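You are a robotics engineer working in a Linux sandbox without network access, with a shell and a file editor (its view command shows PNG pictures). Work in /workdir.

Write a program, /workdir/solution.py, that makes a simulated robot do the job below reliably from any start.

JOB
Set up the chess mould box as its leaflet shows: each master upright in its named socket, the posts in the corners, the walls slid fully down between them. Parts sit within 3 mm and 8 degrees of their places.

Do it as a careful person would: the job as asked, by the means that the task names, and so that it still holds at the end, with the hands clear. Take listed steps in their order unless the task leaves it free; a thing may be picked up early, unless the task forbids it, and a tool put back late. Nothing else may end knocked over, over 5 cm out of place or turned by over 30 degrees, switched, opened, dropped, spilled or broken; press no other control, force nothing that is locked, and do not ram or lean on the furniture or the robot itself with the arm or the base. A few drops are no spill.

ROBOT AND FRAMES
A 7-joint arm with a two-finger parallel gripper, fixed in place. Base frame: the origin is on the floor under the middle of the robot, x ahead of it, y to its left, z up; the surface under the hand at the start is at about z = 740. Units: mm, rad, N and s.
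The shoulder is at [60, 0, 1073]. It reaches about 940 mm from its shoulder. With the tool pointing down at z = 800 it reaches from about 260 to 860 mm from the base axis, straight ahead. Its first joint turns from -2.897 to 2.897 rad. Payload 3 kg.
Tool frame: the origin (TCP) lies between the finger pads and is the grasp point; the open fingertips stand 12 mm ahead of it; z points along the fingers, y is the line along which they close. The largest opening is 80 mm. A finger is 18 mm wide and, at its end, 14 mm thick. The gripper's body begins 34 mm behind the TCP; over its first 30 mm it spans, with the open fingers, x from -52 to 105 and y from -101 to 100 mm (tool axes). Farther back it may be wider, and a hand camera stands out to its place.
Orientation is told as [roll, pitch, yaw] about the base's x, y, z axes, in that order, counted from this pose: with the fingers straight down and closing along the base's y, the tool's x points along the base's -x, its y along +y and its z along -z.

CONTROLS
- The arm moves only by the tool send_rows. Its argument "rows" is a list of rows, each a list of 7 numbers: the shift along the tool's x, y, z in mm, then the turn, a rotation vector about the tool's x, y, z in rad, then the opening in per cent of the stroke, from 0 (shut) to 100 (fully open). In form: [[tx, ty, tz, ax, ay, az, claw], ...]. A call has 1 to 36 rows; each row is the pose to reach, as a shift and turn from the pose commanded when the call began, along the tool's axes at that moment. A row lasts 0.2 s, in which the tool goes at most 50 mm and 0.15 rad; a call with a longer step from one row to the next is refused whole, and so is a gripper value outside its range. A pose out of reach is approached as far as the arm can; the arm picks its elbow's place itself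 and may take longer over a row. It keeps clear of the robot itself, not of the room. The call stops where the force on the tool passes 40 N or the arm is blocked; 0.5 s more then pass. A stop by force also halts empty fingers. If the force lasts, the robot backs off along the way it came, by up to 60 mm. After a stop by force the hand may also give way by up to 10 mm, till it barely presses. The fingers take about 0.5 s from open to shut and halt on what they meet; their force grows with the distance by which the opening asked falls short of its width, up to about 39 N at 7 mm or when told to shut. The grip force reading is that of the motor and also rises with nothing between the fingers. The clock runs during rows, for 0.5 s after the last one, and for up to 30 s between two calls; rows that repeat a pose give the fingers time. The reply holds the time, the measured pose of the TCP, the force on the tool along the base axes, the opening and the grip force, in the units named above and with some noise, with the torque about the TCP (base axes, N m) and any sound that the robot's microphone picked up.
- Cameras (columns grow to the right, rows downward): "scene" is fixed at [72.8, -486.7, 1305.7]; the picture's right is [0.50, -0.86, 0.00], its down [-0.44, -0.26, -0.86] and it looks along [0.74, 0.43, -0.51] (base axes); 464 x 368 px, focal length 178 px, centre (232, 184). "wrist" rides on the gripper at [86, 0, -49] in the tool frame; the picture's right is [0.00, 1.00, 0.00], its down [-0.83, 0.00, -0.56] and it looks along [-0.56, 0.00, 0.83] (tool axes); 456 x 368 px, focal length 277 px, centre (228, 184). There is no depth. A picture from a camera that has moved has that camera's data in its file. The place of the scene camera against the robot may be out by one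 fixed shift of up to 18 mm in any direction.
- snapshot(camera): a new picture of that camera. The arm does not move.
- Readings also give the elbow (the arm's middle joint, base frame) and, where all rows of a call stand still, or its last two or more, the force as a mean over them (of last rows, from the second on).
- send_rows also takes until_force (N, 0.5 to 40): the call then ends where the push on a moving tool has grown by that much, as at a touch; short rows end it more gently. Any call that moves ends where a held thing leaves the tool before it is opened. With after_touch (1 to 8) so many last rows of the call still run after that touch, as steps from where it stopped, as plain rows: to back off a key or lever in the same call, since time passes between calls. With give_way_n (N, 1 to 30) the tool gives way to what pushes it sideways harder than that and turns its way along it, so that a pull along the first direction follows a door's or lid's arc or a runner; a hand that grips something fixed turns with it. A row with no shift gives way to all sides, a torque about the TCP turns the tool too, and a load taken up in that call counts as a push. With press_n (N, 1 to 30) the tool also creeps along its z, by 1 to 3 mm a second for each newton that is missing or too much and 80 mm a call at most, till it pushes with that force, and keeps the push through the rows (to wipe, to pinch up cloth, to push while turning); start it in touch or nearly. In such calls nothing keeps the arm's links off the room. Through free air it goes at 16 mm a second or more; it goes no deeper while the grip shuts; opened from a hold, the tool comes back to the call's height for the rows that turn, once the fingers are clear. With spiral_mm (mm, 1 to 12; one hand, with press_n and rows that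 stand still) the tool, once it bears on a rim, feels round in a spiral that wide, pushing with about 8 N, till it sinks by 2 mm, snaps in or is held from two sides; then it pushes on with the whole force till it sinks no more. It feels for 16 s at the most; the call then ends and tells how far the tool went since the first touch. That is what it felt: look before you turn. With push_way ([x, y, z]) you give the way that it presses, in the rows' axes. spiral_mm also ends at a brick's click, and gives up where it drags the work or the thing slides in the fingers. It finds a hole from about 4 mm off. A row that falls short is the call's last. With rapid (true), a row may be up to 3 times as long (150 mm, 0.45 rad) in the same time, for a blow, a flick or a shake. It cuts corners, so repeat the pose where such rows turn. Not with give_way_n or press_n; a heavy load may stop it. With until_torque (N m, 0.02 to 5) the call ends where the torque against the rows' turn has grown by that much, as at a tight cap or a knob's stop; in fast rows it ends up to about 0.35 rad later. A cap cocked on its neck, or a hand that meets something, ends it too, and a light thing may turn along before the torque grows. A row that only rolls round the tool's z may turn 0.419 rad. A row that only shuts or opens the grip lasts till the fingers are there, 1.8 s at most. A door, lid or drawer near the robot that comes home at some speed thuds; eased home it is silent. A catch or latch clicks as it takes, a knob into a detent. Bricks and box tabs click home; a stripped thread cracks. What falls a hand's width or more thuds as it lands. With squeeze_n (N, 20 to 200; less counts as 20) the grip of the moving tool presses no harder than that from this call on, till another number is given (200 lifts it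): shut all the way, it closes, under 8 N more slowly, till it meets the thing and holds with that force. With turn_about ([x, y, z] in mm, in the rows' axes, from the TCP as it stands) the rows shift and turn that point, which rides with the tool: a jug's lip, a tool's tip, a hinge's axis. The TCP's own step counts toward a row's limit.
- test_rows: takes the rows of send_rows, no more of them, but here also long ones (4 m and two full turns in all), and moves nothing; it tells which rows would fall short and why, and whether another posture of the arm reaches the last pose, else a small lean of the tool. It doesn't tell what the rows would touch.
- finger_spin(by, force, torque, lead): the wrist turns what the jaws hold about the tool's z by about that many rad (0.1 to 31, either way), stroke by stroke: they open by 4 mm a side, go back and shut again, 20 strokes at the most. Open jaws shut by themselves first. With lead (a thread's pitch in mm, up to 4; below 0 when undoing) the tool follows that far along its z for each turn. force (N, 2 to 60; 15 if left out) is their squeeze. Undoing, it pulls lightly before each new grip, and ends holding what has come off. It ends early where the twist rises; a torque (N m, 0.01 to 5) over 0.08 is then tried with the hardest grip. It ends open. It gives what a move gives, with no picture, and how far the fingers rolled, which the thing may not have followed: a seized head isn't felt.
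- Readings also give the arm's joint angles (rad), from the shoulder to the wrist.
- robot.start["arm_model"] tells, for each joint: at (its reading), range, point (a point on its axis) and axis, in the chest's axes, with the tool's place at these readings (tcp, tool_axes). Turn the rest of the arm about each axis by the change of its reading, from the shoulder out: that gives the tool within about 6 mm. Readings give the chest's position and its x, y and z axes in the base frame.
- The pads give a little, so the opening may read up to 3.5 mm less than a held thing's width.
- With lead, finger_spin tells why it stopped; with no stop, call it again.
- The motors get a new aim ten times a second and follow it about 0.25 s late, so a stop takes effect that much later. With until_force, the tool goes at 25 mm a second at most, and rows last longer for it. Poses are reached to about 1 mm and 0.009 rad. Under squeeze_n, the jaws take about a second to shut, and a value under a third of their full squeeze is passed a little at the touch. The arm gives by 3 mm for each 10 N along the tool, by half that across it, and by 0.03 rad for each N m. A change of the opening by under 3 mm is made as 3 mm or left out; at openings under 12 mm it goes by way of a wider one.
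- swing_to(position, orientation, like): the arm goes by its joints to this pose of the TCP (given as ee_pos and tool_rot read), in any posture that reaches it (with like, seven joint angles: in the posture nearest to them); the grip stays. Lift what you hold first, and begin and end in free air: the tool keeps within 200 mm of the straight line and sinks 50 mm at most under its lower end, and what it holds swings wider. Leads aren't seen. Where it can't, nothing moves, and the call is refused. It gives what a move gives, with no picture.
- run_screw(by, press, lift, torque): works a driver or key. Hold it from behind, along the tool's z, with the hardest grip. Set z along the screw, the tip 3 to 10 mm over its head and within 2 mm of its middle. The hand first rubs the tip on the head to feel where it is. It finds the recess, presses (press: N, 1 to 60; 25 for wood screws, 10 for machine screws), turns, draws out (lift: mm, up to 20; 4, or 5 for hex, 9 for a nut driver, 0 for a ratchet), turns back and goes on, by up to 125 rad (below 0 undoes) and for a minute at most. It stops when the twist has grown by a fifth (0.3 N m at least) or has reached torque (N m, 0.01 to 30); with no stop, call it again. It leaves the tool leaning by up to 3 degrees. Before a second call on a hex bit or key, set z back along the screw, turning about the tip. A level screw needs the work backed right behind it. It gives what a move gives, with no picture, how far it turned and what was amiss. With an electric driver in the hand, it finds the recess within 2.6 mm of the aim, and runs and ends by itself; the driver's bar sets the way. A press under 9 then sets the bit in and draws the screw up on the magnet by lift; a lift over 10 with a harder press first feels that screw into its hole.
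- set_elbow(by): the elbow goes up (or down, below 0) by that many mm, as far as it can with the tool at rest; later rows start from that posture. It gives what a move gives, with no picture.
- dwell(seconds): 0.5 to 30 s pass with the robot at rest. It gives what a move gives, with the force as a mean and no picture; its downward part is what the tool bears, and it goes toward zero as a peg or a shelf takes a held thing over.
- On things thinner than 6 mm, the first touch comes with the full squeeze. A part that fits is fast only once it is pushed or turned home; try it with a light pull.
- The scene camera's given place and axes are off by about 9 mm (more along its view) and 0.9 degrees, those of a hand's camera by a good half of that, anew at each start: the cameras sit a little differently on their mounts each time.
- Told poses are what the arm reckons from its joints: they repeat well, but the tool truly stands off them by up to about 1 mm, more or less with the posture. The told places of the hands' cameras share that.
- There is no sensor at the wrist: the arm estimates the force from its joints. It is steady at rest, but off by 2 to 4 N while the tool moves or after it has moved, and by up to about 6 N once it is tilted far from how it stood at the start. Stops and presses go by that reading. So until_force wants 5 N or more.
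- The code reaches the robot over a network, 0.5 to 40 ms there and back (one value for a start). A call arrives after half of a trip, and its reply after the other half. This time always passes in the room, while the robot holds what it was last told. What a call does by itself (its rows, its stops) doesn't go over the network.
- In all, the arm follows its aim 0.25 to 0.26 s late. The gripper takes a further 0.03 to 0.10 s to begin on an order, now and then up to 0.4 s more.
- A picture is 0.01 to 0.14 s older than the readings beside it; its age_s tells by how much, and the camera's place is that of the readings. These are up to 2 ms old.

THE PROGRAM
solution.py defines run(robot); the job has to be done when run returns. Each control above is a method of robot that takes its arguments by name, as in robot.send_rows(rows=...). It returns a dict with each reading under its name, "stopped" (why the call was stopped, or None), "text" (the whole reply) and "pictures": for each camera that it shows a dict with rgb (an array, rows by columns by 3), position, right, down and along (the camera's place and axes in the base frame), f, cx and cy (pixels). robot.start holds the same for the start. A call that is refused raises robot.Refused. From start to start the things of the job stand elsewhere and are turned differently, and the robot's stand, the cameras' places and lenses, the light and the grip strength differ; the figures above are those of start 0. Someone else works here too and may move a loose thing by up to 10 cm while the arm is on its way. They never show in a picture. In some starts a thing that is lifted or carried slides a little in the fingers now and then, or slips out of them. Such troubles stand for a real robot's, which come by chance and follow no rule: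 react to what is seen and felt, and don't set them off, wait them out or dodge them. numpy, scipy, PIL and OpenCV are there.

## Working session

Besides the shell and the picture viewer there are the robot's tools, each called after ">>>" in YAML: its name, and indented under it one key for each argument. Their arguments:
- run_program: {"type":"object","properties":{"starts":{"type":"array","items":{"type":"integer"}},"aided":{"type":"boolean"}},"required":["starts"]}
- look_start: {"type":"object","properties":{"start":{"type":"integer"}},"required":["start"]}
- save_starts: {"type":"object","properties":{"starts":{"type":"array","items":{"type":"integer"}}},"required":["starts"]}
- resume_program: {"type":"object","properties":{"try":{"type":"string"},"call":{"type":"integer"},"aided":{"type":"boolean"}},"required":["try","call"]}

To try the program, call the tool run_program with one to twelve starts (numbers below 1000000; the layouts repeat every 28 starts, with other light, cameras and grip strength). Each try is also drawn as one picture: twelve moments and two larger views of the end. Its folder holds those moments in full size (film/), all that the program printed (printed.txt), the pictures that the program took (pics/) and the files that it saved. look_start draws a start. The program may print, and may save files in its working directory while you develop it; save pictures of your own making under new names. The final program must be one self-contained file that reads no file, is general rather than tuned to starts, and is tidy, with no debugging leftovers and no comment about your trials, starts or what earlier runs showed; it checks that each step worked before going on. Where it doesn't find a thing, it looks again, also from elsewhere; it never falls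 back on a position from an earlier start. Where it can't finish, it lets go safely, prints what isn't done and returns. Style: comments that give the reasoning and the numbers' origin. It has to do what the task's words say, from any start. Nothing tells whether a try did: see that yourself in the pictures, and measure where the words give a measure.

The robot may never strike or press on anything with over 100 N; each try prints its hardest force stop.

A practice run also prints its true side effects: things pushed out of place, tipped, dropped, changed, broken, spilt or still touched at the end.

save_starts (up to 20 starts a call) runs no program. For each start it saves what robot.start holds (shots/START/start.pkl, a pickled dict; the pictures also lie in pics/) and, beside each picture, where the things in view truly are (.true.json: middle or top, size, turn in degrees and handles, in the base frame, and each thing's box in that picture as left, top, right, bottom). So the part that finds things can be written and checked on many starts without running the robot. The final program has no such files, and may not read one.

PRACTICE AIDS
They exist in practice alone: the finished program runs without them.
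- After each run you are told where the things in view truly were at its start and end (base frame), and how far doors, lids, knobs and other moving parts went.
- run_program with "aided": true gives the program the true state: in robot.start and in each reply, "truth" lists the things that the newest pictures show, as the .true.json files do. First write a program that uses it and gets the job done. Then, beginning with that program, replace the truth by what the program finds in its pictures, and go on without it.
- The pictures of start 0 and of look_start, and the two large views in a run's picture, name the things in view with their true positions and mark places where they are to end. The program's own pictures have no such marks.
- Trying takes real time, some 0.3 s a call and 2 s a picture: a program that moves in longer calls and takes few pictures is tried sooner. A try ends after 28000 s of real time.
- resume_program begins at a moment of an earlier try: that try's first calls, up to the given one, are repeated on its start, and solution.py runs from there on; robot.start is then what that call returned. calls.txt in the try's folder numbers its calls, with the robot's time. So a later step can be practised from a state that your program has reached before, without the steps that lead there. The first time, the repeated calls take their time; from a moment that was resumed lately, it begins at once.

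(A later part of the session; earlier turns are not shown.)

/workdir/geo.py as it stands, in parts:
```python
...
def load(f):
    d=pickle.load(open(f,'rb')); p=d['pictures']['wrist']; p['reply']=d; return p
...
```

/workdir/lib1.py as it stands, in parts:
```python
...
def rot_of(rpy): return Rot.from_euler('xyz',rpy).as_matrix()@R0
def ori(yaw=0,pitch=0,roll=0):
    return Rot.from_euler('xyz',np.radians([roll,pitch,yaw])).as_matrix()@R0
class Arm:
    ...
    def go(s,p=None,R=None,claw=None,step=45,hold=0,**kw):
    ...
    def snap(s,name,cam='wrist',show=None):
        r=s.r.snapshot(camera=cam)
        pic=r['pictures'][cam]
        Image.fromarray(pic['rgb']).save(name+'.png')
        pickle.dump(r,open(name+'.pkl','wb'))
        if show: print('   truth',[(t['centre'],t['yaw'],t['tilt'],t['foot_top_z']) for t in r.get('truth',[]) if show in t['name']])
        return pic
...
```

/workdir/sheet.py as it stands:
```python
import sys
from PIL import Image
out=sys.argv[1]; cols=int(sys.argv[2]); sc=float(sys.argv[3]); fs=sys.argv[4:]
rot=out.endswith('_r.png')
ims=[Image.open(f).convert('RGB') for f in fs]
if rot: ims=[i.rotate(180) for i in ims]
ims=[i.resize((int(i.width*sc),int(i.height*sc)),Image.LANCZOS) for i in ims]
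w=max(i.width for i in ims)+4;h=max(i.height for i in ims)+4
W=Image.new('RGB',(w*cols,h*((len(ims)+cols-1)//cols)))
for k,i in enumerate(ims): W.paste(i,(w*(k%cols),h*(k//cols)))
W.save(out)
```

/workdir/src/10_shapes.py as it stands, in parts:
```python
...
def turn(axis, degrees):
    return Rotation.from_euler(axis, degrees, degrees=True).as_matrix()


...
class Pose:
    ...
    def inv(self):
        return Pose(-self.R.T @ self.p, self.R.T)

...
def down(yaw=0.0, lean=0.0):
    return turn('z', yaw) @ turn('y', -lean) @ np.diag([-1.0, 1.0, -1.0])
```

```bash
cd /workdir; python3 sheet.py v/a_r.png 3 1 runs/009_start6/long270_carry.png runs/009_start6/long270_in.png runs/009_start6/short160_in.png runs/005_start0/ptop0.png runs/007_start0/post_over.png runs/009_start13/lostpost.png runs/009_start4/lostshort.png runs/009_start4/lostking.png runs/009_start6/final.png
```

```text
(no output)
```

View /workdir/v/a_r.png

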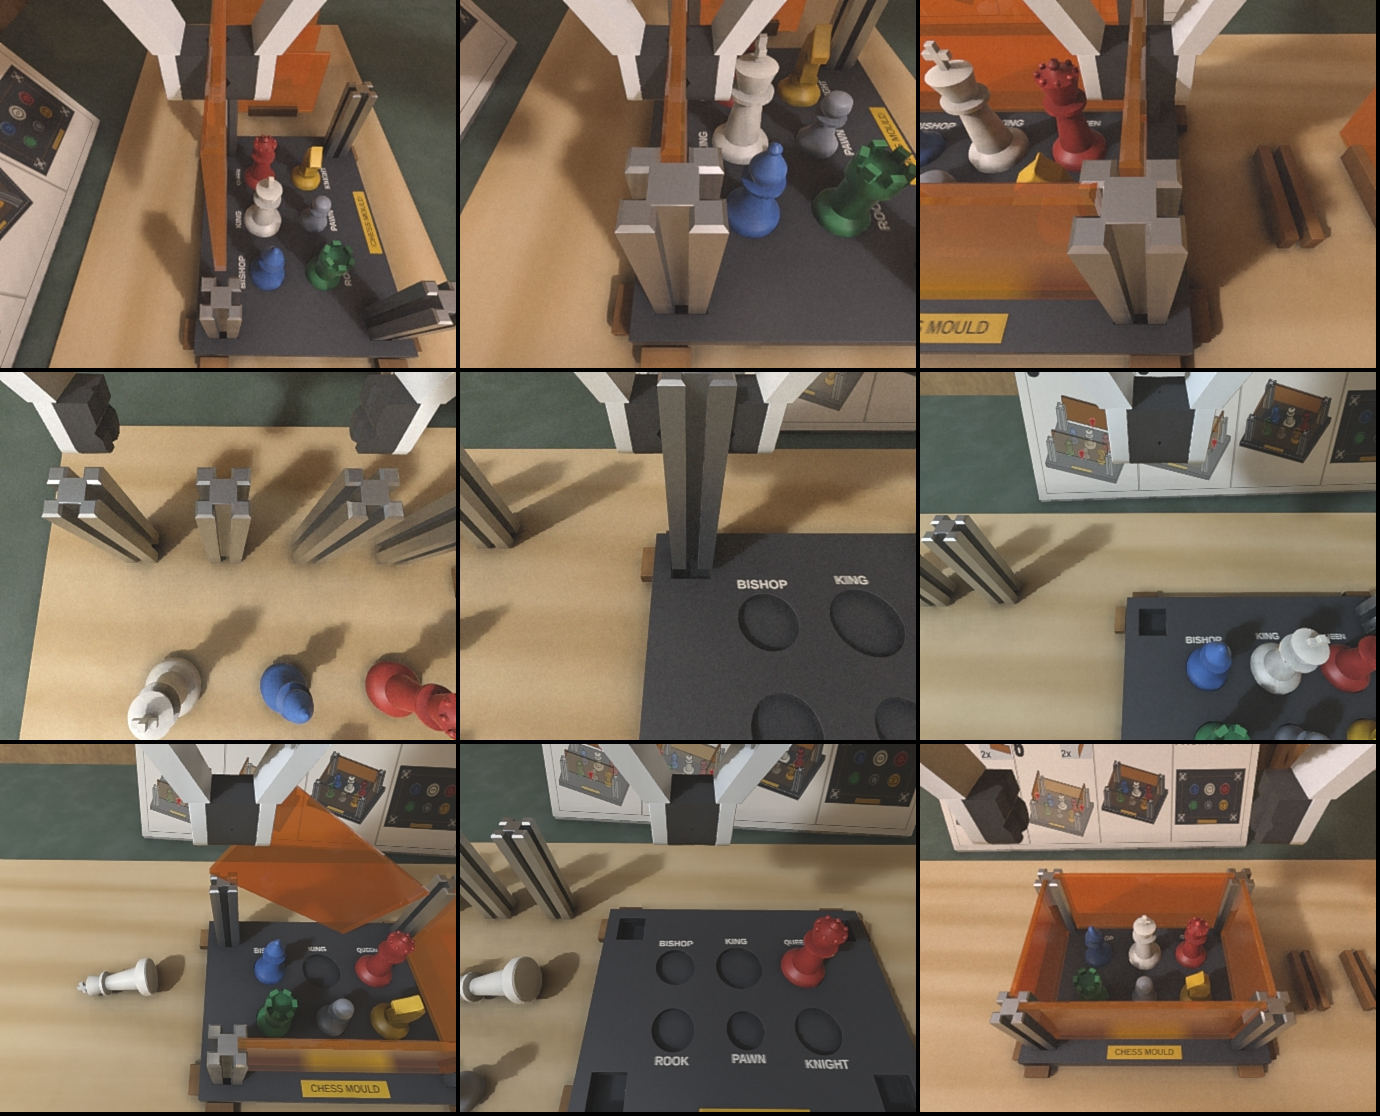

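```bash
cd /workdir; python3 - <<'E'
import pickle,numpy as np
from lib1 import rot_of
o=[]
for s in range(28):
    d=pickle.load(open(f'shots/{s}/start.pkl','rb')); p=d['pictures']['wrist']; R=rot_of(d['tool_rot'])
    o.append([*(R.T@(np.array(p['position'])-d['ee_pos'])),*(R.T@p['along']),p['f'],d['pictures']['scene']['f'],*d['pictures']['scene']['position']])
o=np.array(o); np.set_printoptions(suppress=True,precision=3,linewidth=150); print(o.mean(0)); print(o.std(0)); print(p.keys(), p['position'],p['right'])
E
cat > collect.py <<'E'
import builtins
_log=open('log.txt','w')
def print(*a,**k): builtins.print(*a,**k,file=_log,flush=True)
def run(robot):
    a=Arm(robot); a.v=False
    T=robot.start['truth']
    ws=[t for t in T if 'wall' in t['name']]; psi=ws[0]['yaw']; Rb=turn('z',psi)
    bs=[t for t in T if t['name'].endswith('mould base')]
    O=np.array(bs[0]['centre'],float); O[2]=0
    B=Pose(O,Rb)
    def view(name,pt,d,yaw,lean=0,roll=0):
        R=Rb@turn('z',yaw)@turn('x',roll)@down(0,lean)
        p=B(pt)-R@(np.array([86,0,-49.3])+d*np.array([-.5623,0,.8269]))
        a.go(p,R,hold=2); a.snap(name); print(name,(B.inv()(p)).round(),(a.last['ee_pos']-p).round(1))
    a.go([*a.p[:2],1080])
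    view('c0',[0,0,765],400,0)
    view('c1',[0,0,765],250,0)
    view('c2',[0,0,765],250,80)
    view('c3',[0,0,765],250,80,-20)
    view('c4',[0,0,765],260,0,0,25)
    view('c5',[0,0,765],260,0,0,-25)
    view('c6',[0,0,765],250,-80,-20)
    view('c7',[0,0,765],250,-80)
    view('w1',[0,-242,780],330,-70)
    view('w0',[0,-242,780],330,0)
    view('m0',[0,235,780],330,0)
    view('m1',[0,235,780],330,70)
    view('m2',[0,235,780],330,-70)
    tr=a.r.snapshot(camera='wrist')['truth']
    for k,h in (('king',48),('pawn',35),('knight',38),('post',70)):
        t=[t for t in tr if k in t['name']][0]; P=np.array([*t['centre'][:2],749+h])
        a.go([*P[:2],900],ori(psi),claw=44,hold=2); a.snap(k+'_hi')
        if k=='knight': continue
        t=min([t for t in a.r.snapshot(camera='wrist')['truth'] if k in t['name']],key=lambda t:np.linalg.norm(t['centre']-P))
        if np.hypot(*(t['centre']-P)[:2])>3: continue
        a.go(P,step=10,hold=2); a.snap(k+'_lo'); a.go([*P[:2],900])
    P=B([-30,-270,749+56]); a.go([*P[:2],900],claw=30,hold=2); a.snap('long_hi')
    P=B([0,-160,749+56]); a.go([*P[:2],900],claw=30,hold=2); a.snap('short_hi'); a.go(P,step=10,hold=2); a.snap('short_lo'); a.go([*P[:2],900])
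E
cat lib1.py src/10_shapes.py collect.py > solution.py; python3 -c "
import json;print([ (t['name']) for t in json.load(open('shots/3/'+__import__('glob').glob('shots/3/**/*scene.true.json',recursive=True)[0].split('shots/3/')[1]))] if 1 else '')" 2>&1 | tail -1 | cut -c1-600
```

```text
[  85.972   -0.039  -49.285   -0.562   -0.       0.827  277.1    204.868  198.846 -131.1   1386.357]
[  0.239   0.298   0.173   0.001   0.001   0.001   0.     21.387 138.789 544.365  76.941]
dict_keys(['position', 'right', 'down', 'along', 'f', 'cx', 'cy', 'age_s', 'rgb']) [ 303.8  128.3 1106.9] [-0.     1.     0.001]
TypeError: string indices must be integers, not 'str'
```

```bash
cd /workdir; python3 - <<'E'
import json,glob
f=glob.glob('shots/3/**/*scene.true.json',recursive=True)[0]; d=json.load(open(f)); print(d.keys())
for k,v in d.items():
    if isinstance(v,list): print([t['name'] for t in v]); print(v[1])
E
```

```text
dict_keys(['time_s', 'things'])
['blue bishop master', 'white king master', 'red queen master', 'green rook master', 'grey pawn master', 'yellow knight master', 'slotted corner post', 'slotted corner post', 'slotted corner post', 'slotted corner post', 'long mould wall', 'long mould wall', 'short mould wall', 'short mould wall']
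{'name': 'white king master', 'centre': [662.0, 36.0, 782.0], 'size': [32.0, 32.0, 67.0], 'yaw': -90.0, 'tilt': 0, 'foot_top_z': [749.0, 816.0], 'box': [248, 158, 254, 170]}
```

```bash
cd /workdir; python3 - <<'E'
s=open('collect.py').read()
s=s.replace("""    bs=[t for t in T if t['name'].endswith('mould base')]
    O=np.array(bs[0]['centre'],float); O[2]=0""","""    assert len(ws)==4
    O=np.mean([t['centre'] for t in ws],0)+Rb@[0,242.5,0]; O[2]=0""")
open('collect.py','w').write(s)
import pickle
for k in range(28):
    T=pickle.load(open(f'shots/{k}/start.pkl','rb'))
import json,glob
print([sum('wall' in t['name'] for t in json.load(open(glob.glob(f'shots/{k}/**/*scene.true.json',recursive=True)[0]))['things']) for k in range(28)])
E
cat lib1.py src/10_shapes.py collect.py > solution.py
```

```text
[4, 4, 4, 4, 4, 4, 4, 4, 4, 4, 4, 4, 4, 4, 4, 4, 4, 4, 4, 4, 4, 4, 4, 4, 4, 4, 4, 4]
```

>>> run_program:
  starts: [1,4,7,13,14,20,24,26]
  aided: true

```text
start 1: the program ran to its end; ended at 66 s after 55 calls; force stops 0; side effects: none; picture: runs/012_start1/film.png
truly, at the start (base frame, mm): blue bishop master middle [403.0, 601.0, 775.0], turned -45.0 degrees; white king master middle [357.0, 647.0, 782.0], turned -45.0 degrees; red queen master middle [444.0, 569.0, 779.0], turned 22.0 degrees; green rook master middle [367.0, 548.0, 771.0], turned -178.0 degrees; grey pawn master middle [396.0, 502.0, 768.0], turned -45.0 degrees; yellow knight master middle [317.0, 603.0, 774.0], turned 57.0 degrees; slotted corner post middle [516.0, 608.0, 793.0], turned -45.0 degrees; slotted corner post middle [477.0, 647.0, 793.0], turned -45.0 degrees; slotted corner post middle [438.0, 686.0, 793.0], turned -45.0 degrees; slotted corner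 post middle [400.0, 725.0, 793.0], turned -45.0 degrees; long mould wall middle [792.0, 212.0, 788.0], turned 45.0 degrees; long mould wall middle [753.0, 251.0, 788.0], turned 45.0 degrees; short mould wall middle [714.0, 290.0, 788.0], turned 45.0 degrees; short mould wall middle [675.0, 329.0, 788.0], turned 45.0 degrees
truly, at the end (base frame, mm): blue bishop master middle [403.0, 601.0, 775.0], turned -45.0 degrees; white king master middle [357.0, 647.0, 782.0], turned -45.0 degrees; red queen master middle [444.0, 569.0, 779.0], turned 22.0 degrees; green rook master middle [367.0, 548.0, 771.0], turned -178.0 degrees; grey pawn master middle [396.0, 502.0, 768.0], turned -45.0 degrees; yellow knight master middle [317.0, 603.0, 774.0], turned 57.0 degrees; slotted corner post middle [516.0, 608.0, 793.0], turned -45.0 degrees; slotted corner post middle [477.0, 647.0, 793.0], turned -45.0 degrees; slotted corner post middle [438.0, 686.0, 793.0], turned -45.0 degrees; slotted corner post middle [400.0, 725.0, 793.0], turned -45.0 degrees; long mould wall middle [792.0, 212.0, 788.0], turned 45.0 degrees; long mould wall middle [753.0, 251.0, 788.0], turned 45.0 degrees; short mould wall middle [714.0, 290.0, 788.0], turned 45.0 degrees; short mould wall middle [675.0, 329.0, 788.0], turned 45.0 degrees; mould base middle [562.0, 442.0, 757.0], turned -45.0 degrees; chess mould parts board middle [580.0, 460.0, 750.0], turned -45.0 degrees

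start 4: the program ran to its end; ended at 66 s after 55 calls; force stops 0; side effects: none; picture: runs/012_start4/film.png
truly, at the start (base frame, mm): blue bishop master middle [660.0, -60.0, 775.0], turned -90.0 degrees; white king master middle [660.0, 5.0, 782.0], turned -90.0 degrees; red queen master middle [660.0, -125.0, 779.0], turned -90.0 degrees; green rook master middle [585.0, -60.0, 771.0], turned -90.0 degrees; grey pawn master middle [604.0, -113.0, 768.0], turned 115.0 degrees; yellow knight master middle [585.0, 5.0, 774.0], turned -90.0 degrees; slotted corner post middle [745.0, -135.0, 793.0], turned -90.0 degrees; slotted corner post middle [745.0, -80.0, 793.0], turned -90.0 degrees; slotted corner post middle [745.0, -25.0, 793.0], turned -90.0 degrees; slotted corner post middle [745.0, 30.0, 793.0], turned -90.0 degrees; long mould wall middle [660.0, -610.0, 788.0], turned 0.0 degrees; long mould wall middle [660.0, -555.0, 788.0], turned 0.0 degrees; short mould wall middle [660.0, -500.0, 788.0], turned 0.0 degrees; short mould wall middle [660.0, -445.0, 788.0], turned 0.0 degrees
truly, at the end (base frame, mm): blue bishop master middle [660.0, -60.0, 775.0], turned -90.0 degrees; white king master middle [660.0, 5.0, 782.0], turned -90.0 degrees; red queen master middle [660.0, -125.0, 779.0], turned -90.0 degrees; green rook master middle [585.0, -60.0, 771.0], turned -90.0 degrees; yellow knight master middle [585.0, 5.0, 774.0], turned -90.0 degrees; slotted corner post middle [745.0, -135.0, 793.0], turned -90.0 degrees; slotted corner post middle [745.0, -80.0, 793.0], turned -90.0 degrees; slotted corner post middle [745.0, -25.0, 793.0], turned -90.0 degrees; long mould wall middle [660.0, -610.0, 788.0],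 turned 0.0 degrees; long mould wall middle [660.0, -555.0, 788.0], turned 0.0 degrees; short mould wall middle [660.0, -500.0, 788.0], turned 0.0 degrees; short mould wall middle [660.0, -445.0, 788.0], turned 0.0 degrees; mould base middle [660.0, -285.0, 757.0], turned -90.0 degrees; chess mould parts board middle [685.0, -285.0, 750.0], turned -90.0 degrees; chess mould leaflet middle [972.0, -300.0, 873.0], turned -95.0 degrees

start 7: the program ran to its end; ended at 66 s after 55 calls; force stops 0; side effects: none; picture: runs/012_start7/film.png
truly, at the start (base frame, mm): blue bishop master middle [660.0, -60.0, 775.0], turned -90.0 degrees; white king master middle [660.0, 5.0, 782.0], turned -90.0 degrees; red queen master middle [675.0, -138.0, 779.0], turned 2.0 degrees; green rook master middle [585.0, -60.0, 771.0], turned -90.0 degrees; grey pawn master middle [600.0, -130.0, 768.0], turned 147.0 degrees; yellow knight master middle [597.0, 16.0, 774.0], turned -27.0 degrees; slotted corner post middle [745.0, -135.0, 793.0], turned -90.0 degrees; slotted corner post middle [745.0, -80.0, 793.0], turned -90.0 degrees; slotted corner post middle [745.0, -25.0, 793.0], turned -90.0 degrees; slotted corner post middle [745.0, 30.0, 793.0], turned -90.0 degrees; long mould wall middle [660.0, -610.0, 788.0], turned 0.0 degrees; long mould wall middle [660.0, -555.0, 788.0], turned 0.0 degrees; short mould wall middle [660.0, -500.0, 788.0], turned 0.0 degrees; short mould wall middle [660.0, -445.0, 788.0], turned 0.0 degrees
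truly, at the end (base frame, mm): blue bishop master middle [660.0, -60.0, 775.0], turned -90.0 degrees; white king master middle [660.0, 5.0, 782.0], turned -90.0 degrees; green rook master middle [585.0, -60.0, 771.0], turned -90.0 degrees; grey pawn master middle [600.0, -130.0, 768.0], turned 147.0 degrees; yellow knight master middle [597.0, 16.0, 774.0], turned -27.0 degrees; long mould wall middle [660.0, -610.0, 788.0], turned 0.0 degrees; long mould wall middle [660.0, -555.0, 788.0], turned 0.0 degrees; short mould wall middle [660.0, -500.0, 788.0], turned 0.0 degrees; short mould wall middle [660.0, -445.0, 788.0], turned 0.0 degrees; mould base middle [660.0, -285.0, 757.0], turned -90.0 degrees; chess mould parts board middle [685.0, -285.0, 750.0], turned -90.0 degrees; chess mould leaflet middle [975.0, -280.0, 873.0], turned -86.0 degrees

start 13: the program ran to its end; ended at 69 s after 55 calls; force stops 0; side effects: none; picture: runs/012_start13/film.png
truly, at the start (base frame, mm): blue bishop master middle [544.0, 460.0, 775.0], turned -45.0 degrees; white king master middle [499.0, 506.0, 782.0], turned -45.0 degrees; red queen master middle [590.0, 414.0, 779.0], turned -45.0 degrees; green rook master middle [491.0, 407.0, 771.0], turned -45.0 degrees; grey pawn master middle [537.0, 361.0, 768.0], turned -45.0 degrees; yellow knight master middle [446.0, 428.0, 774.0], turned -46.0 degrees; slotted corner post middle [658.0, 467.0, 793.0], turned -45.0 degrees; slotted corner post middle [619.0, 506.0, 793.0], turned -45.0 degrees; slotted corner post middle [580.0, 544.0, 793.0], turned -45.0 degrees; slotted corner post middle [541.0, 583.0, 793.0], turned -45.0 degrees; long mould wall middle [933.0, 71.0, 788.0],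 turned 45.0 degrees; long mould wall middle [894.0, 110.0, 788.0], turned 45.0 degrees; short mould wall middle [856.0, 148.0, 788.0], turned 45.0 degrees; short mould wall middle [817.0, 187.0, 788.0], turned 45.0 degrees
truly, at the end (base frame, mm): blue bishop master middle [544.0, 460.0, 775.0], turned -45.0 degrees; white king master middle [499.0, 506.0, 782.0], turned -45.0 degrees; red queen master middle [590.0, 414.0, 779.0], turned -45.0 degrees; green rook master middle [491.0, 407.0, 771.0], turned -45.0 degrees; yellow knight master middle [446.0, 428.0, 774.0], turned -46.0 degrees; slotted corner post middle [658.0, 467.0, 793.0], turned -45.0 degrees; slotted corner post middle [619.0, 506.0, 793.0], turned -45.0 degrees; slotted corner post middle [580.0, 544.0, 793.0], turned -45.0 degrees; slotted corner post middle [541.0, 583.0, 793.0], turned -45.0 degrees; long mould wall middle [933.0, 71.0, 788.0], turned 45.0 degrees; long mould wall middle [894.0, 110.0, 788.0], turned 45.0 degrees; short mould wall middle [856.0, 148.0, 788.0], turned 45.0 degrees; short mould wall middle [817.0, 187.0, 788.0], turned 45.0 degrees; mould base middle [704.0, 301.0, 757.0], turned -45.0 degrees; chess mould parts board middle [721.0, 318.0, 750.0], turned -45.0 degrees; chess mould leaflet middle [923.0, 516.0, 873.0], turned -43.0 degrees

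start 14: the program ran to its end; ended at 68 s after 55 calls; force stops 0; side effects: none; picture: runs/012_start14/film.png
truly, at the start (base frame, mm): blue bishop master middle [660.0, 90.0, 775.0], turned -90.0 degrees; white king master middle [662.0, 142.0, 782.0], turned 71.0 degrees; red queen master middle [651.0, 12.0, 779.0], turned -64.0 degrees; green rook master middle [585.0, 90.0, 771.0], turned -90.0 degrees; grey pawn master middle [585.0, 25.0, 768.0], turned -90.0 degrees; yellow knight master middle [585.0, 155.0, 774.0], turned -90.0 degrees; slotted corner post middle [745.0, 15.0, 793.0], turned -90.0 degrees; slotted corner post middle [745.0, 70.0, 793.0], turned -90.0 degrees; slotted corner post middle [745.0, 125.0, 793.0], turned -90.0 degrees; slotted corner post middle [745.0, 180.0, 793.0], turned -90.0 degrees; long mould wall middle [660.0, -460.0, 788.0], turned 0.0 degrees; long mould wall middle [660.0, -405.0, 788.0], turned 0.0 degrees; short mould wall middle [660.0, -350.0, 788.0], turned 0.0 degrees; short mould wall middle [660.0, -295.0, 788.0], turned 0.0 degrees
truly, at the end (base frame, mm): blue bishop master middle [660.0, 90.0, 775.0], turned -90.0 degrees; white king master middle [662.0, 142.0, 782.0], turned 71.0 degrees; red queen master middle [651.0, 12.0, 779.0], turned -64.0 degrees; green rook master middle [585.0, 90.0, 771.0], turned -90.0 degrees; grey pawn master middle [585.0, 25.0, 768.0], turned -90.0 degrees; yellow knight master middle [585.0, 155.0, 774.0], turned -90.0 degrees; slotted corner post middle [745.0, 15.0, 793.0], turned -90.0 degrees; slotted corner post middle [745.0, 70.0, 793.0], turned -90.0 degrees; slotted corner post middle [745.0, 125.0, 793.0], turned -90.0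 degrees; slotted corner post middle [745.0, 180.0, 793.0], turned -90.0 degrees; long mould wall middle [660.0, -460.0, 788.0], turned 0.0 degrees; long mould wall middle [660.0, -405.0, 788.0], turned 0.0 degrees; short mould wall middle [660.0, -350.0, 788.0], turned 0.0 degrees; short mould wall middle [660.0, -295.0, 788.0], turned 0.0 degrees; mould base middle [660.0, -135.0, 757.0], turned -90.0 degrees; chess mould parts board middle [685.0, -135.0, 750.0], turned -90.0 degrees

start 20: the program ran to its end; ended at 65 s after 55 calls; force stops 0; side effects: none; picture: runs/012_start20/film.png
truly, at the start (base frame, mm): blue bishop master middle [660.0, 40.0, 775.0], turned -90.0 degrees; white king master middle [651.0, 107.0, 782.0], turned -104.0 degrees; red queen master middle [660.0, -25.0, 779.0], turned -90.0 degrees; green rook master middle [585.0, 40.0, 771.0], turned -90.0 degrees; grey pawn master middle [575.0, -10.0, 768.0], turned 29.0 degrees; yellow knight master middle [585.0, 105.0, 774.0], turned -90.0 degrees; slotted corner post middle [745.0, -35.0, 793.0], turned -90.0 degrees; slotted corner post middle [745.0, 20.0, 793.0], turned -90.0 degrees; slotted corner post middle [745.0, 75.0, 793.0], turned -90.0 degrees; slotted corner post middle [745.0, 130.0, 793.0], turned -90.0 degrees; long mould wall middle [660.0, -510.0, 788.0], turned 0.0 degrees; long mould wall middle [660.0, -455.0, 788.0], turned 0.0 degrees; short mould wall middle [660.0, -400.0, 788.0], turned 0.0 degrees; short mould wall middle [660.0, -345.0, 788.0], turned 0.0 degrees; mould base middle [660.0, -185.0, 757.0], turned -90.0 degrees; chess mould parts board middle [685.0, -185.0, 750.0], turned -90.0 degrees
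truly, at the end (base frame, mm): blue bishop master middle [660.0, 40.0, 775.0], turned -90.0 degrees; white king master middle [651.0, 107.0, 782.0], turned -104.0 degrees; red queen master middle [660.0, -25.0, 779.0], turned -90.0 degrees; green rook master middle [585.0, 41.0, 771.0], turned -90.0 degrees; grey pawn master middle [575.0, -10.0, 768.0], turned 29.0 degrees; yellow knight master middle [585.0, 105.0, 774.0], turned -90.0 degrees; slotted corner post middle [745.0, 75.0, 793.0], turned -90.0 degrees; slotted corner post middle [745.0, 130.0, 793.0], turned -90.0 degrees; long mould wall middle [660.0, -510.0, 788.0], turned 0.0 degrees; long mould wall middle [660.0, -455.0, 788.0], turned 0.0 degrees; short mould wall middle [660.0, -400.0, 788.0], turned 0.0 degrees; short mould wall middle [660.0, -345.0, 788.0], turned 0.0 degrees; mould base middle [660.0, -185.0, 757.0], turned -90.0 degrees; chess mould parts board middle [685.0, -185.0, 750.0], turned -90.0 degrees; chess mould leaflet middle [973.0, -290.0, 873.0], turned -93.0 degrees

start 24: the program ran to its end; ended at 66 s after 55 calls; force stops 0; side effects: none; picture: runs/012_start24/film.png
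truly, at the start (base frame, mm): blue bishop master middle [660.0, 40.0, 775.0], turned -90.0 degrees; white king master middle [675.0, 119.0, 782.0], turned 32.0 degrees; red queen master middle [660.0, -25.0, 779.0], turned -90.0 degrees; green rook master middle [585.0, 40.0, 771.0], turned -90.0 degrees; grey pawn master middle [585.0, -25.0, 768.0], turned -90.0 degrees; yellow knight master middle [582.0, 117.0, 774.0], turned 60.0 degrees; slotted corner post middle [745.0, -35.0, 793.0], turned -90.0 degrees; slotted corner post middle [745.0, 20.0, 793.0], turned -90.0 degrees; slotted corner post middle [745.0, 75.0, 793.0], turned -90.0 degrees; slotted corner post middle [745.0, 130.0, 793.0], turned -90.0 degrees; long mould wall middle [660.0, -510.0, 788.0], turned 0.0 degrees; long mould wall middle [660.0, -455.0, 788.0], turned 0.0 degrees; short mould wall middle [660.0, -400.0, 788.0], turned 0.0 degrees; short mould wall middle [660.0, -345.0, 788.0], turned 0.0 degrees; mould base middle [660.0, -185.0, 757.0], turned -90.0 degrees
truly, at the end (base frame, mm): blue bishop master middle [660.0, 40.0, 775.0], turned -90.0 degrees; white king master middle [675.0, 119.0, 782.0], turned 32.0 degrees; red queen master middle [660.0, -25.0, 779.0], turned -90.0 degrees; green rook master middle [585.0, 40.0, 771.0], turned -90.0 degrees; grey pawn master middle [585.0, -25.0, 768.0], turned -90.0 degrees; yellow knight master middle [582.0, 117.0, 774.0], turned 60.0 degrees; slotted corner post middle [745.0, 75.0, 793.0], turned -90.0 degrees; slotted corner post middle [745.0, 130.0, 793.0], turned -90.0 degrees; long mould wall middle [660.0, -510.0, 788.0], turned 0.0 degrees; long mould wall middle [660.0, -455.0, 788.0], turned 0.0 degrees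; short mould wall middle [660.0, -400.0, 788.0], turned 0.0 degrees; short mould wall middle [660.0, -345.0, 788.0], turned 0.0 degrees; mould base middle [660.0, -185.0, 757.0], turned -90.0 degrees; chess mould parts board middle [685.0, -185.0, 750.0], turned -90.0 degrees; chess mould leaflet middle [986.0, -261.0, 873.0], turned -90.0 degrees

start 26: the program ran to its end; ended at 68 s after 55 calls; force stops 0; side effects: none; picture: runs/012_start26/film.png
truly, at the start (base frame, mm): blue bishop master middle [643.0, -21.0, 775.0], turned -164.0 degrees; white king master middle [660.0, 55.0, 782.0], turned -90.0 degrees; red queen master middle [660.0, -75.0, 779.0], turned -90.0 degrees; green rook master middle [585.0, -10.0, 771.0], turned -90.0 degrees; grey pawn master middle [594.0, -69.0, 768.0], turned 116.0 degrees; yellow knight master middle [585.0, 55.0, 774.0], turned -90.0 degrees; slotted corner post middle [745.0, -85.0, 793.0], turned -90.0 degrees; slotted corner post middle [745.0, -30.0, 793.0], turned -90.0 degrees; slotted corner post middle [745.0, 25.0, 793.0], turned -90.0 degrees; slotted corner post middle [745.0, 80.0, 793.0], turned -90.0 degrees; long mould wall middle [660.0, -560.0, 788.0], turned 0.0 degrees; long mould wall middle [660.0, -505.0, 788.0], turned 0.0 degrees; short mould wall middle [660.0, -450.0, 788.0], turned 0.0 degrees; short mould wall middle [660.0, -395.0, 788.0], turned 0.0 degrees
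truly, at the end (base frame, mm): blue bishop master middle [643.0, -21.0, 775.0], turned -164.0 degrees; white king master middle [660.0, 55.0, 782.0], turned -90.0 degrees; red queen master middle [660.0, -75.0, 779.0], turned -90.0 degrees; green rook master middle [585.0, -10.0, 771.0], turned -90.0 degrees; grey pawn master middle [594.0, -69.0, 768.0], turned 116.0 degrees; yellow knight master middle [585.0, 55.0, 774.0], turned -90.0 degrees; slotted corner post middle [745.0, -85.0, 793.0], turned -90.0 degrees; slotted corner post middle [745.0, -30.0, 793.0], turned -90.0 degrees; slotted corner post middle [745.0, 25.0, 793.0], turned -90.0 degrees; slotted corner post middle [745.0, 80.0, 793.0], turned -90.0 degrees; long mould wall middle [660.0, -560.0, 788.0], turned 0.0 degrees; long mould wall middle [660.0, -505.0, 788.0], turned 0.0 degrees; short mould wall middle [660.0, -450.0, 788.0], turned 0.0 degrees; short mould wall middle [660.0, -395.0, 788.0], turned 0.0 degrees; mould base middle [660.0, -235.0, 757.0], turned -90.0 degrees; chess mould parts board middle [685.0, -235.0, 750.0], turned -90.0 degrees
```

```bash
cd /workdir
cat > src/10_shapes.py <<'E'
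"""Sets up the chess mould box: masters into their sockets, then the posts, then the walls.

The program keeps a model of the parts board and fits it to the hand camera's pictures.
Every part is looked for, gripped, checked in the hand, carried low round whatever stands
on the board, seated by feel and checked again. Units are mm, N and degrees.

Unless said otherwise, places are in the board's frame: the origin is the middle of the
mould base's top face, x points away from the robot, y to the left and z up.
"""
import cv2
import numpy as np
from scipy import ndimage, sparse
from scipy.sparse.csgraph import dijkstra
from scipy.spatial.transform import Rotation

# ---------------------------------------------------------------------------- geometry

UP = np.array([0.0, 0.0, 1.0])


def turn(axis, degrees):
    return Rotation.from_euler(axis, degrees, degrees=True).as_matrix()


def unit(v):
    return v / np.maximum(np.linalg.norm(v, axis=-1, keepdims=True), 1e-9)


def angle(a, b):
    """The angle between two orientations."""
    return np.degrees(Rotation.from_matrix(a.T @ b).magnitude())


def heading(v):
    return np.degrees(np.arctan2(v[1], v[0]))


def down(yaw=0.0, lean=0.0):
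    """The tool pointing down; a positive lean tips the fingers away from the camera."""
    return turn('z', yaw) @ turn('y', -lean) @ np.diag([-1.0, 1.0, -1.0])


class Pose:
    """A rigid placement. Calling it maps points out of its own frame."""

    def __init__(self, p=(0, 0, 0), R=np.eye(3)):
        self.p, self.R = np.array(p, float), np.array(R, float)

    def __call__(self, points):
        return np.asarray(points, float) @ self.R.T + self.p

    def __mul__(self, other):
        return Pose(self(other.p), self.R @ other.R)

    def inv(self):
        return Pose(-self.R.T @ self.p, self.R.T)

    def shifted(self, by):
        return Pose(self.p + by, self.R)

    def nudged(self, twist, about):
        """Shifted by twist[:3] and turned by the rotation vector twist[3:] about a point."""
        R = Rotation.from_rotvec(twist[3:]).as_matrix()
        return Pose(about + R @ (self.p - about) + twist[:3], R @ self.R)

    @property
    def tilt(self):
        return np.degrees(np.arccos(np.clip(self.R[2, 2], -1, 1)))


# ----------------------------------------------------------------------------- the kit
# The kit's sizes were measured in close-up pictures of it. Where it and its parts stand
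# is found anew every time.

TABLE_Z, BOARD_Z, CLEAT_Z, SOCKET_Z, HOLE_Z, POST_TOP_Z = -25.0, -16.0, -4.0, -5.0, -12.0, 76.0
BOARD_X, BOARD_Y = (-130.0, 180.0), (-380.0, 380.0)
BASE_X, BASE_Y = 76.0, 102.0                # half sizes
POST_X, POST_Y = 56.0, 82.0                 # the middles of the corner holes
RACKS_Y = (-160.0, -215.0, -270.0, -325.0)
# The sockets as the base's lettering names them, in the order of the leaflet's steps.
SOCKETS = {'queen': (22, -46), 'king': (22, 0), 'bishop': (22, 46),
           'knight': (-22, -46), 'pawn': (-22, 0), 'rook': (-22, 46)}
WALLS = ('long', 'short')


def box(x, y, z):
    return np.array([(a, b, c) for a in x for b in y for c in z], float)


def lathe(foot, *upper):
    """A turned piece from (radius, height) pairs; all masters have the same kind of foot."""
    profile = [(foot - 1, 0), (foot, 1), (foot, 6.7), (0.82 * foot, 10), (0.6 * foot, 13), *upper]
    a = np.linspace(0, 2 * np.pi, 40, endpoint=False)
    rings = [np.c_[r * np.cos(a), r * np.sin(a), np.full(len(a), z)] for r, z in profile]
    return [np.vstack(rings[:4])] + [np.vstack(pair) for pair in zip(rings[3:], rings[4:])]


def slab(half, *outline):
    return np.array([(x, y, z) for x in (-half, half) for y, z in outline], float)


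# Each part is a list of convex pieces, with the origin under the middle of its foot.
SHAPES = {
    'king': lathe(16, (6, 40), (10.6, 40.3), (10.6, 42.3), (6.2, 43.5), (9.6, 54.7), (1.6, 57))
    + [box((-1.5, 1.5), (-1.6, 1.6), (56, 67.5)), box((-1.5, 1.5), (-4.8, 4.8), (61.3, 64.5))],
    'queen': lathe(15, (5.4, 38.5), (9.9, 39), (9.9, 41), (6, 42), (9, 54), (8.6, 55.5), (2, 57),
                   (1.5, 60)),
    'bishop': lathe(13.5, (5.2, 31), (8.7, 31.3), (8.7, 33.5), (4.5, 34.5), (7, 41), (2, 50), (1.8, 53)),
    'rook': lathe(13, (7.8, 31), (10.2, 34), (10.2, 44.5)),
    'pawn': lathe(11.5, (4.6, 23), (7.8, 24), (7.8, 26), (4.2, 26.9), (6.2, 29.3), (6.9, 32.3),
                  (6.2, 35.3), (3.8, 38.1), (0.5, 39.2)),
    'knight': lathe(14, (8.8, 15.5))
    + [slab(5, (6, 16), (5, 27), (2, 33), (-7, 40), (-9.5, 27), (-8, 16)),
       slab(5, (2, 33), (10, 32), (11, 37), (2, 46), (-3, 46), (-7, 40)),
       slab(2, (1.5, 46), (-0.5, 50), (-2.5, 46))],
    'post': [box((sx * 3, sx * 10), (sy * 3, sy * 10), (0, 88)) for sx in (-1, 1) for sy in (-1, 1)]
    + [box((-5, 5), (-5, 5), (0, 88))],
    'long': [box((-76.5, 76.5), (-2.5, 2.5), (0, 78))],
    'short': [box((-50.5, 50.5), (-2.5, 2.5), (0, 78))],
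}
CORNERS = {kind: np.vstack(pieces) for kind, pieces in SHAPES.items()}
HEIGHT = {kind: points[:, 2].max() for kind, points in CORNERS.items()}
E
cat > tb.py <<'E'
exec(open('src/10_shapes.py').read())
import pickle,json,glob
class View:
    def __init__(s,pic):
        s.rgb=pic['rgb']; u,_,v=np.linalg.svd(np.array([pic['right'],pic['down'],pic['along']]).T)
        s.camera=Pose(pic['position'],u@v); s.f=pic['f']; s.centre=np.array([pic['cx'],pic['cy']])-.5
    def project(s,X):
        Y=(X-s.camera.p)@s.camera.R
        return Y[...,:2]/np.maximum(Y[...,2:],1)*s.f+s.centre
def plan(cell,half):
    x,y=np.meshgrid(*[np.arange(-h,h+.1,cell) for h in half],indexing='ij')
    im=np.empty((*x.shape,3),np.float32); im[:]=(80,100,85)
    im[(x>BOARD_X[0])&(x<BOARD_X[1])&(abs(y)<380)]=(210,175,125)
    im[(abs(x)<BASE_X)&(abs(y)<BASE_Y)]=(62,62,68)
    im[(abs(x+68)<5)&(abs(y)<30)]=(200,160,50)
    im[(abs(x-10)<60)&(y<-150)&(y>-335)]=(185,115,60)
    return im
def match(view,about,yaws,reach,cell,half):
    T=plan(cell,half); best=(-1,None)
    x,y=np.meshgrid(*[np.arange(-h-reach,h+reach+.1,cell) for h in half],indexing='ij')
    for yaw in yaws:
        P=Pose(about,turn('z',yaw)); uv=view.project(P(np.dstack([x,y,0*x-5]))).astype(np.float32)
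        flat=cv2.remap(view.rgb,uv,None,cv2.INTER_LINEAR,borderValue=(80,100,85)).astype(np.float32)
        sc=cv2.matchTemplate(flat,T,cv2.TM_CCOEFF_NORMED); i,j=np.unravel_index(sc.argmax(),sc.shape)
        if sc[i,j]>best[0]: best=(sc[i,j],P*Pose([i*cell-reach,j*cell-reach,0]))
    return best
import time
for s in range(28):
    d=pickle.load(open(f'shots/{s}/start.pkl','rb')); T=json.load(open(glob.glob(f'shots/{s}/**/*scene.true.json',recursive=True)[0]))['things']
    ws=[t for t in T if 'wall' in t['name']]; psi=ws[0]['yaw']; O=np.mean([t['centre'] for t in ws],0)+turn('z',psi)@[0,242.5,0]
    t=time.time(); sc,P=match(View(d['pictures']['scene']),[550,0,765],range(-90,91,5),700,7,(160,410))
    print(s,'%.2f'%sc,(P.p-O)[:2].round(),round(heading(P.R[:,0])-psi),'%.1f'%(time.time()-t),end=' | ')
E
python3 tb.py
```

```text
0 0.61 [-12.   2.] 0 0.4 | 1 0.72 [3. 8.] 0 0.4 | 2 0.72 [ 1. 10.] 0 0.4 | 3 0.56 [-19.   4.] 0 0.4 | 4 0.57 [ 2. -9.] 0 0.4 | 5 0.61 [ 9. 23.] 0 0.4 | 6 0.69 [-33.  25.] 0 0.4 | 7 0.63 [-5. -2.] 0 0.4 | 8 0.56 [16. 24.] 0 0.4 | 9 0.64 [-24.  -5.] 0 0.4 | 10 0.74 [-29.   1.] 0 0.4 | 11 0.65 [ 21. -19.] 0 0.4 | 12 0.67 [-19. -39.] 0 0.4 | 13 0.60 [-20. -28.] 0 0.4 | 14 0.64 [-33. -19.] 0 0.4 | 15 0.77 [-9. 20.] 0 0.4 | 16 0.52 [-4.  7.] 5 0.4 | 17 0.61 [-12. -11.] 0 0.4 | 18 0.73 [-2. -6.] 0 0.4 | 19 0.75 [-3. -6.] 0 0.4 | 20 0.65 [-12. -18.] 0 0.4 | 21 0.61 [ 16. -20.] 0 0.4 | 22 0.62 [-18.   9.] 0 0.4 | 23 0.61 [-19. -17.] 0 0.4 | 24 0.63 [ 9. 10.] 0 0.4 | 25 0.65 [-5. -4.] 0 0.4 | 26 0.63 [-5.  4.] 0 0.4 | 27 0.73 [-19. -10.] 0 0.4 | 
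```

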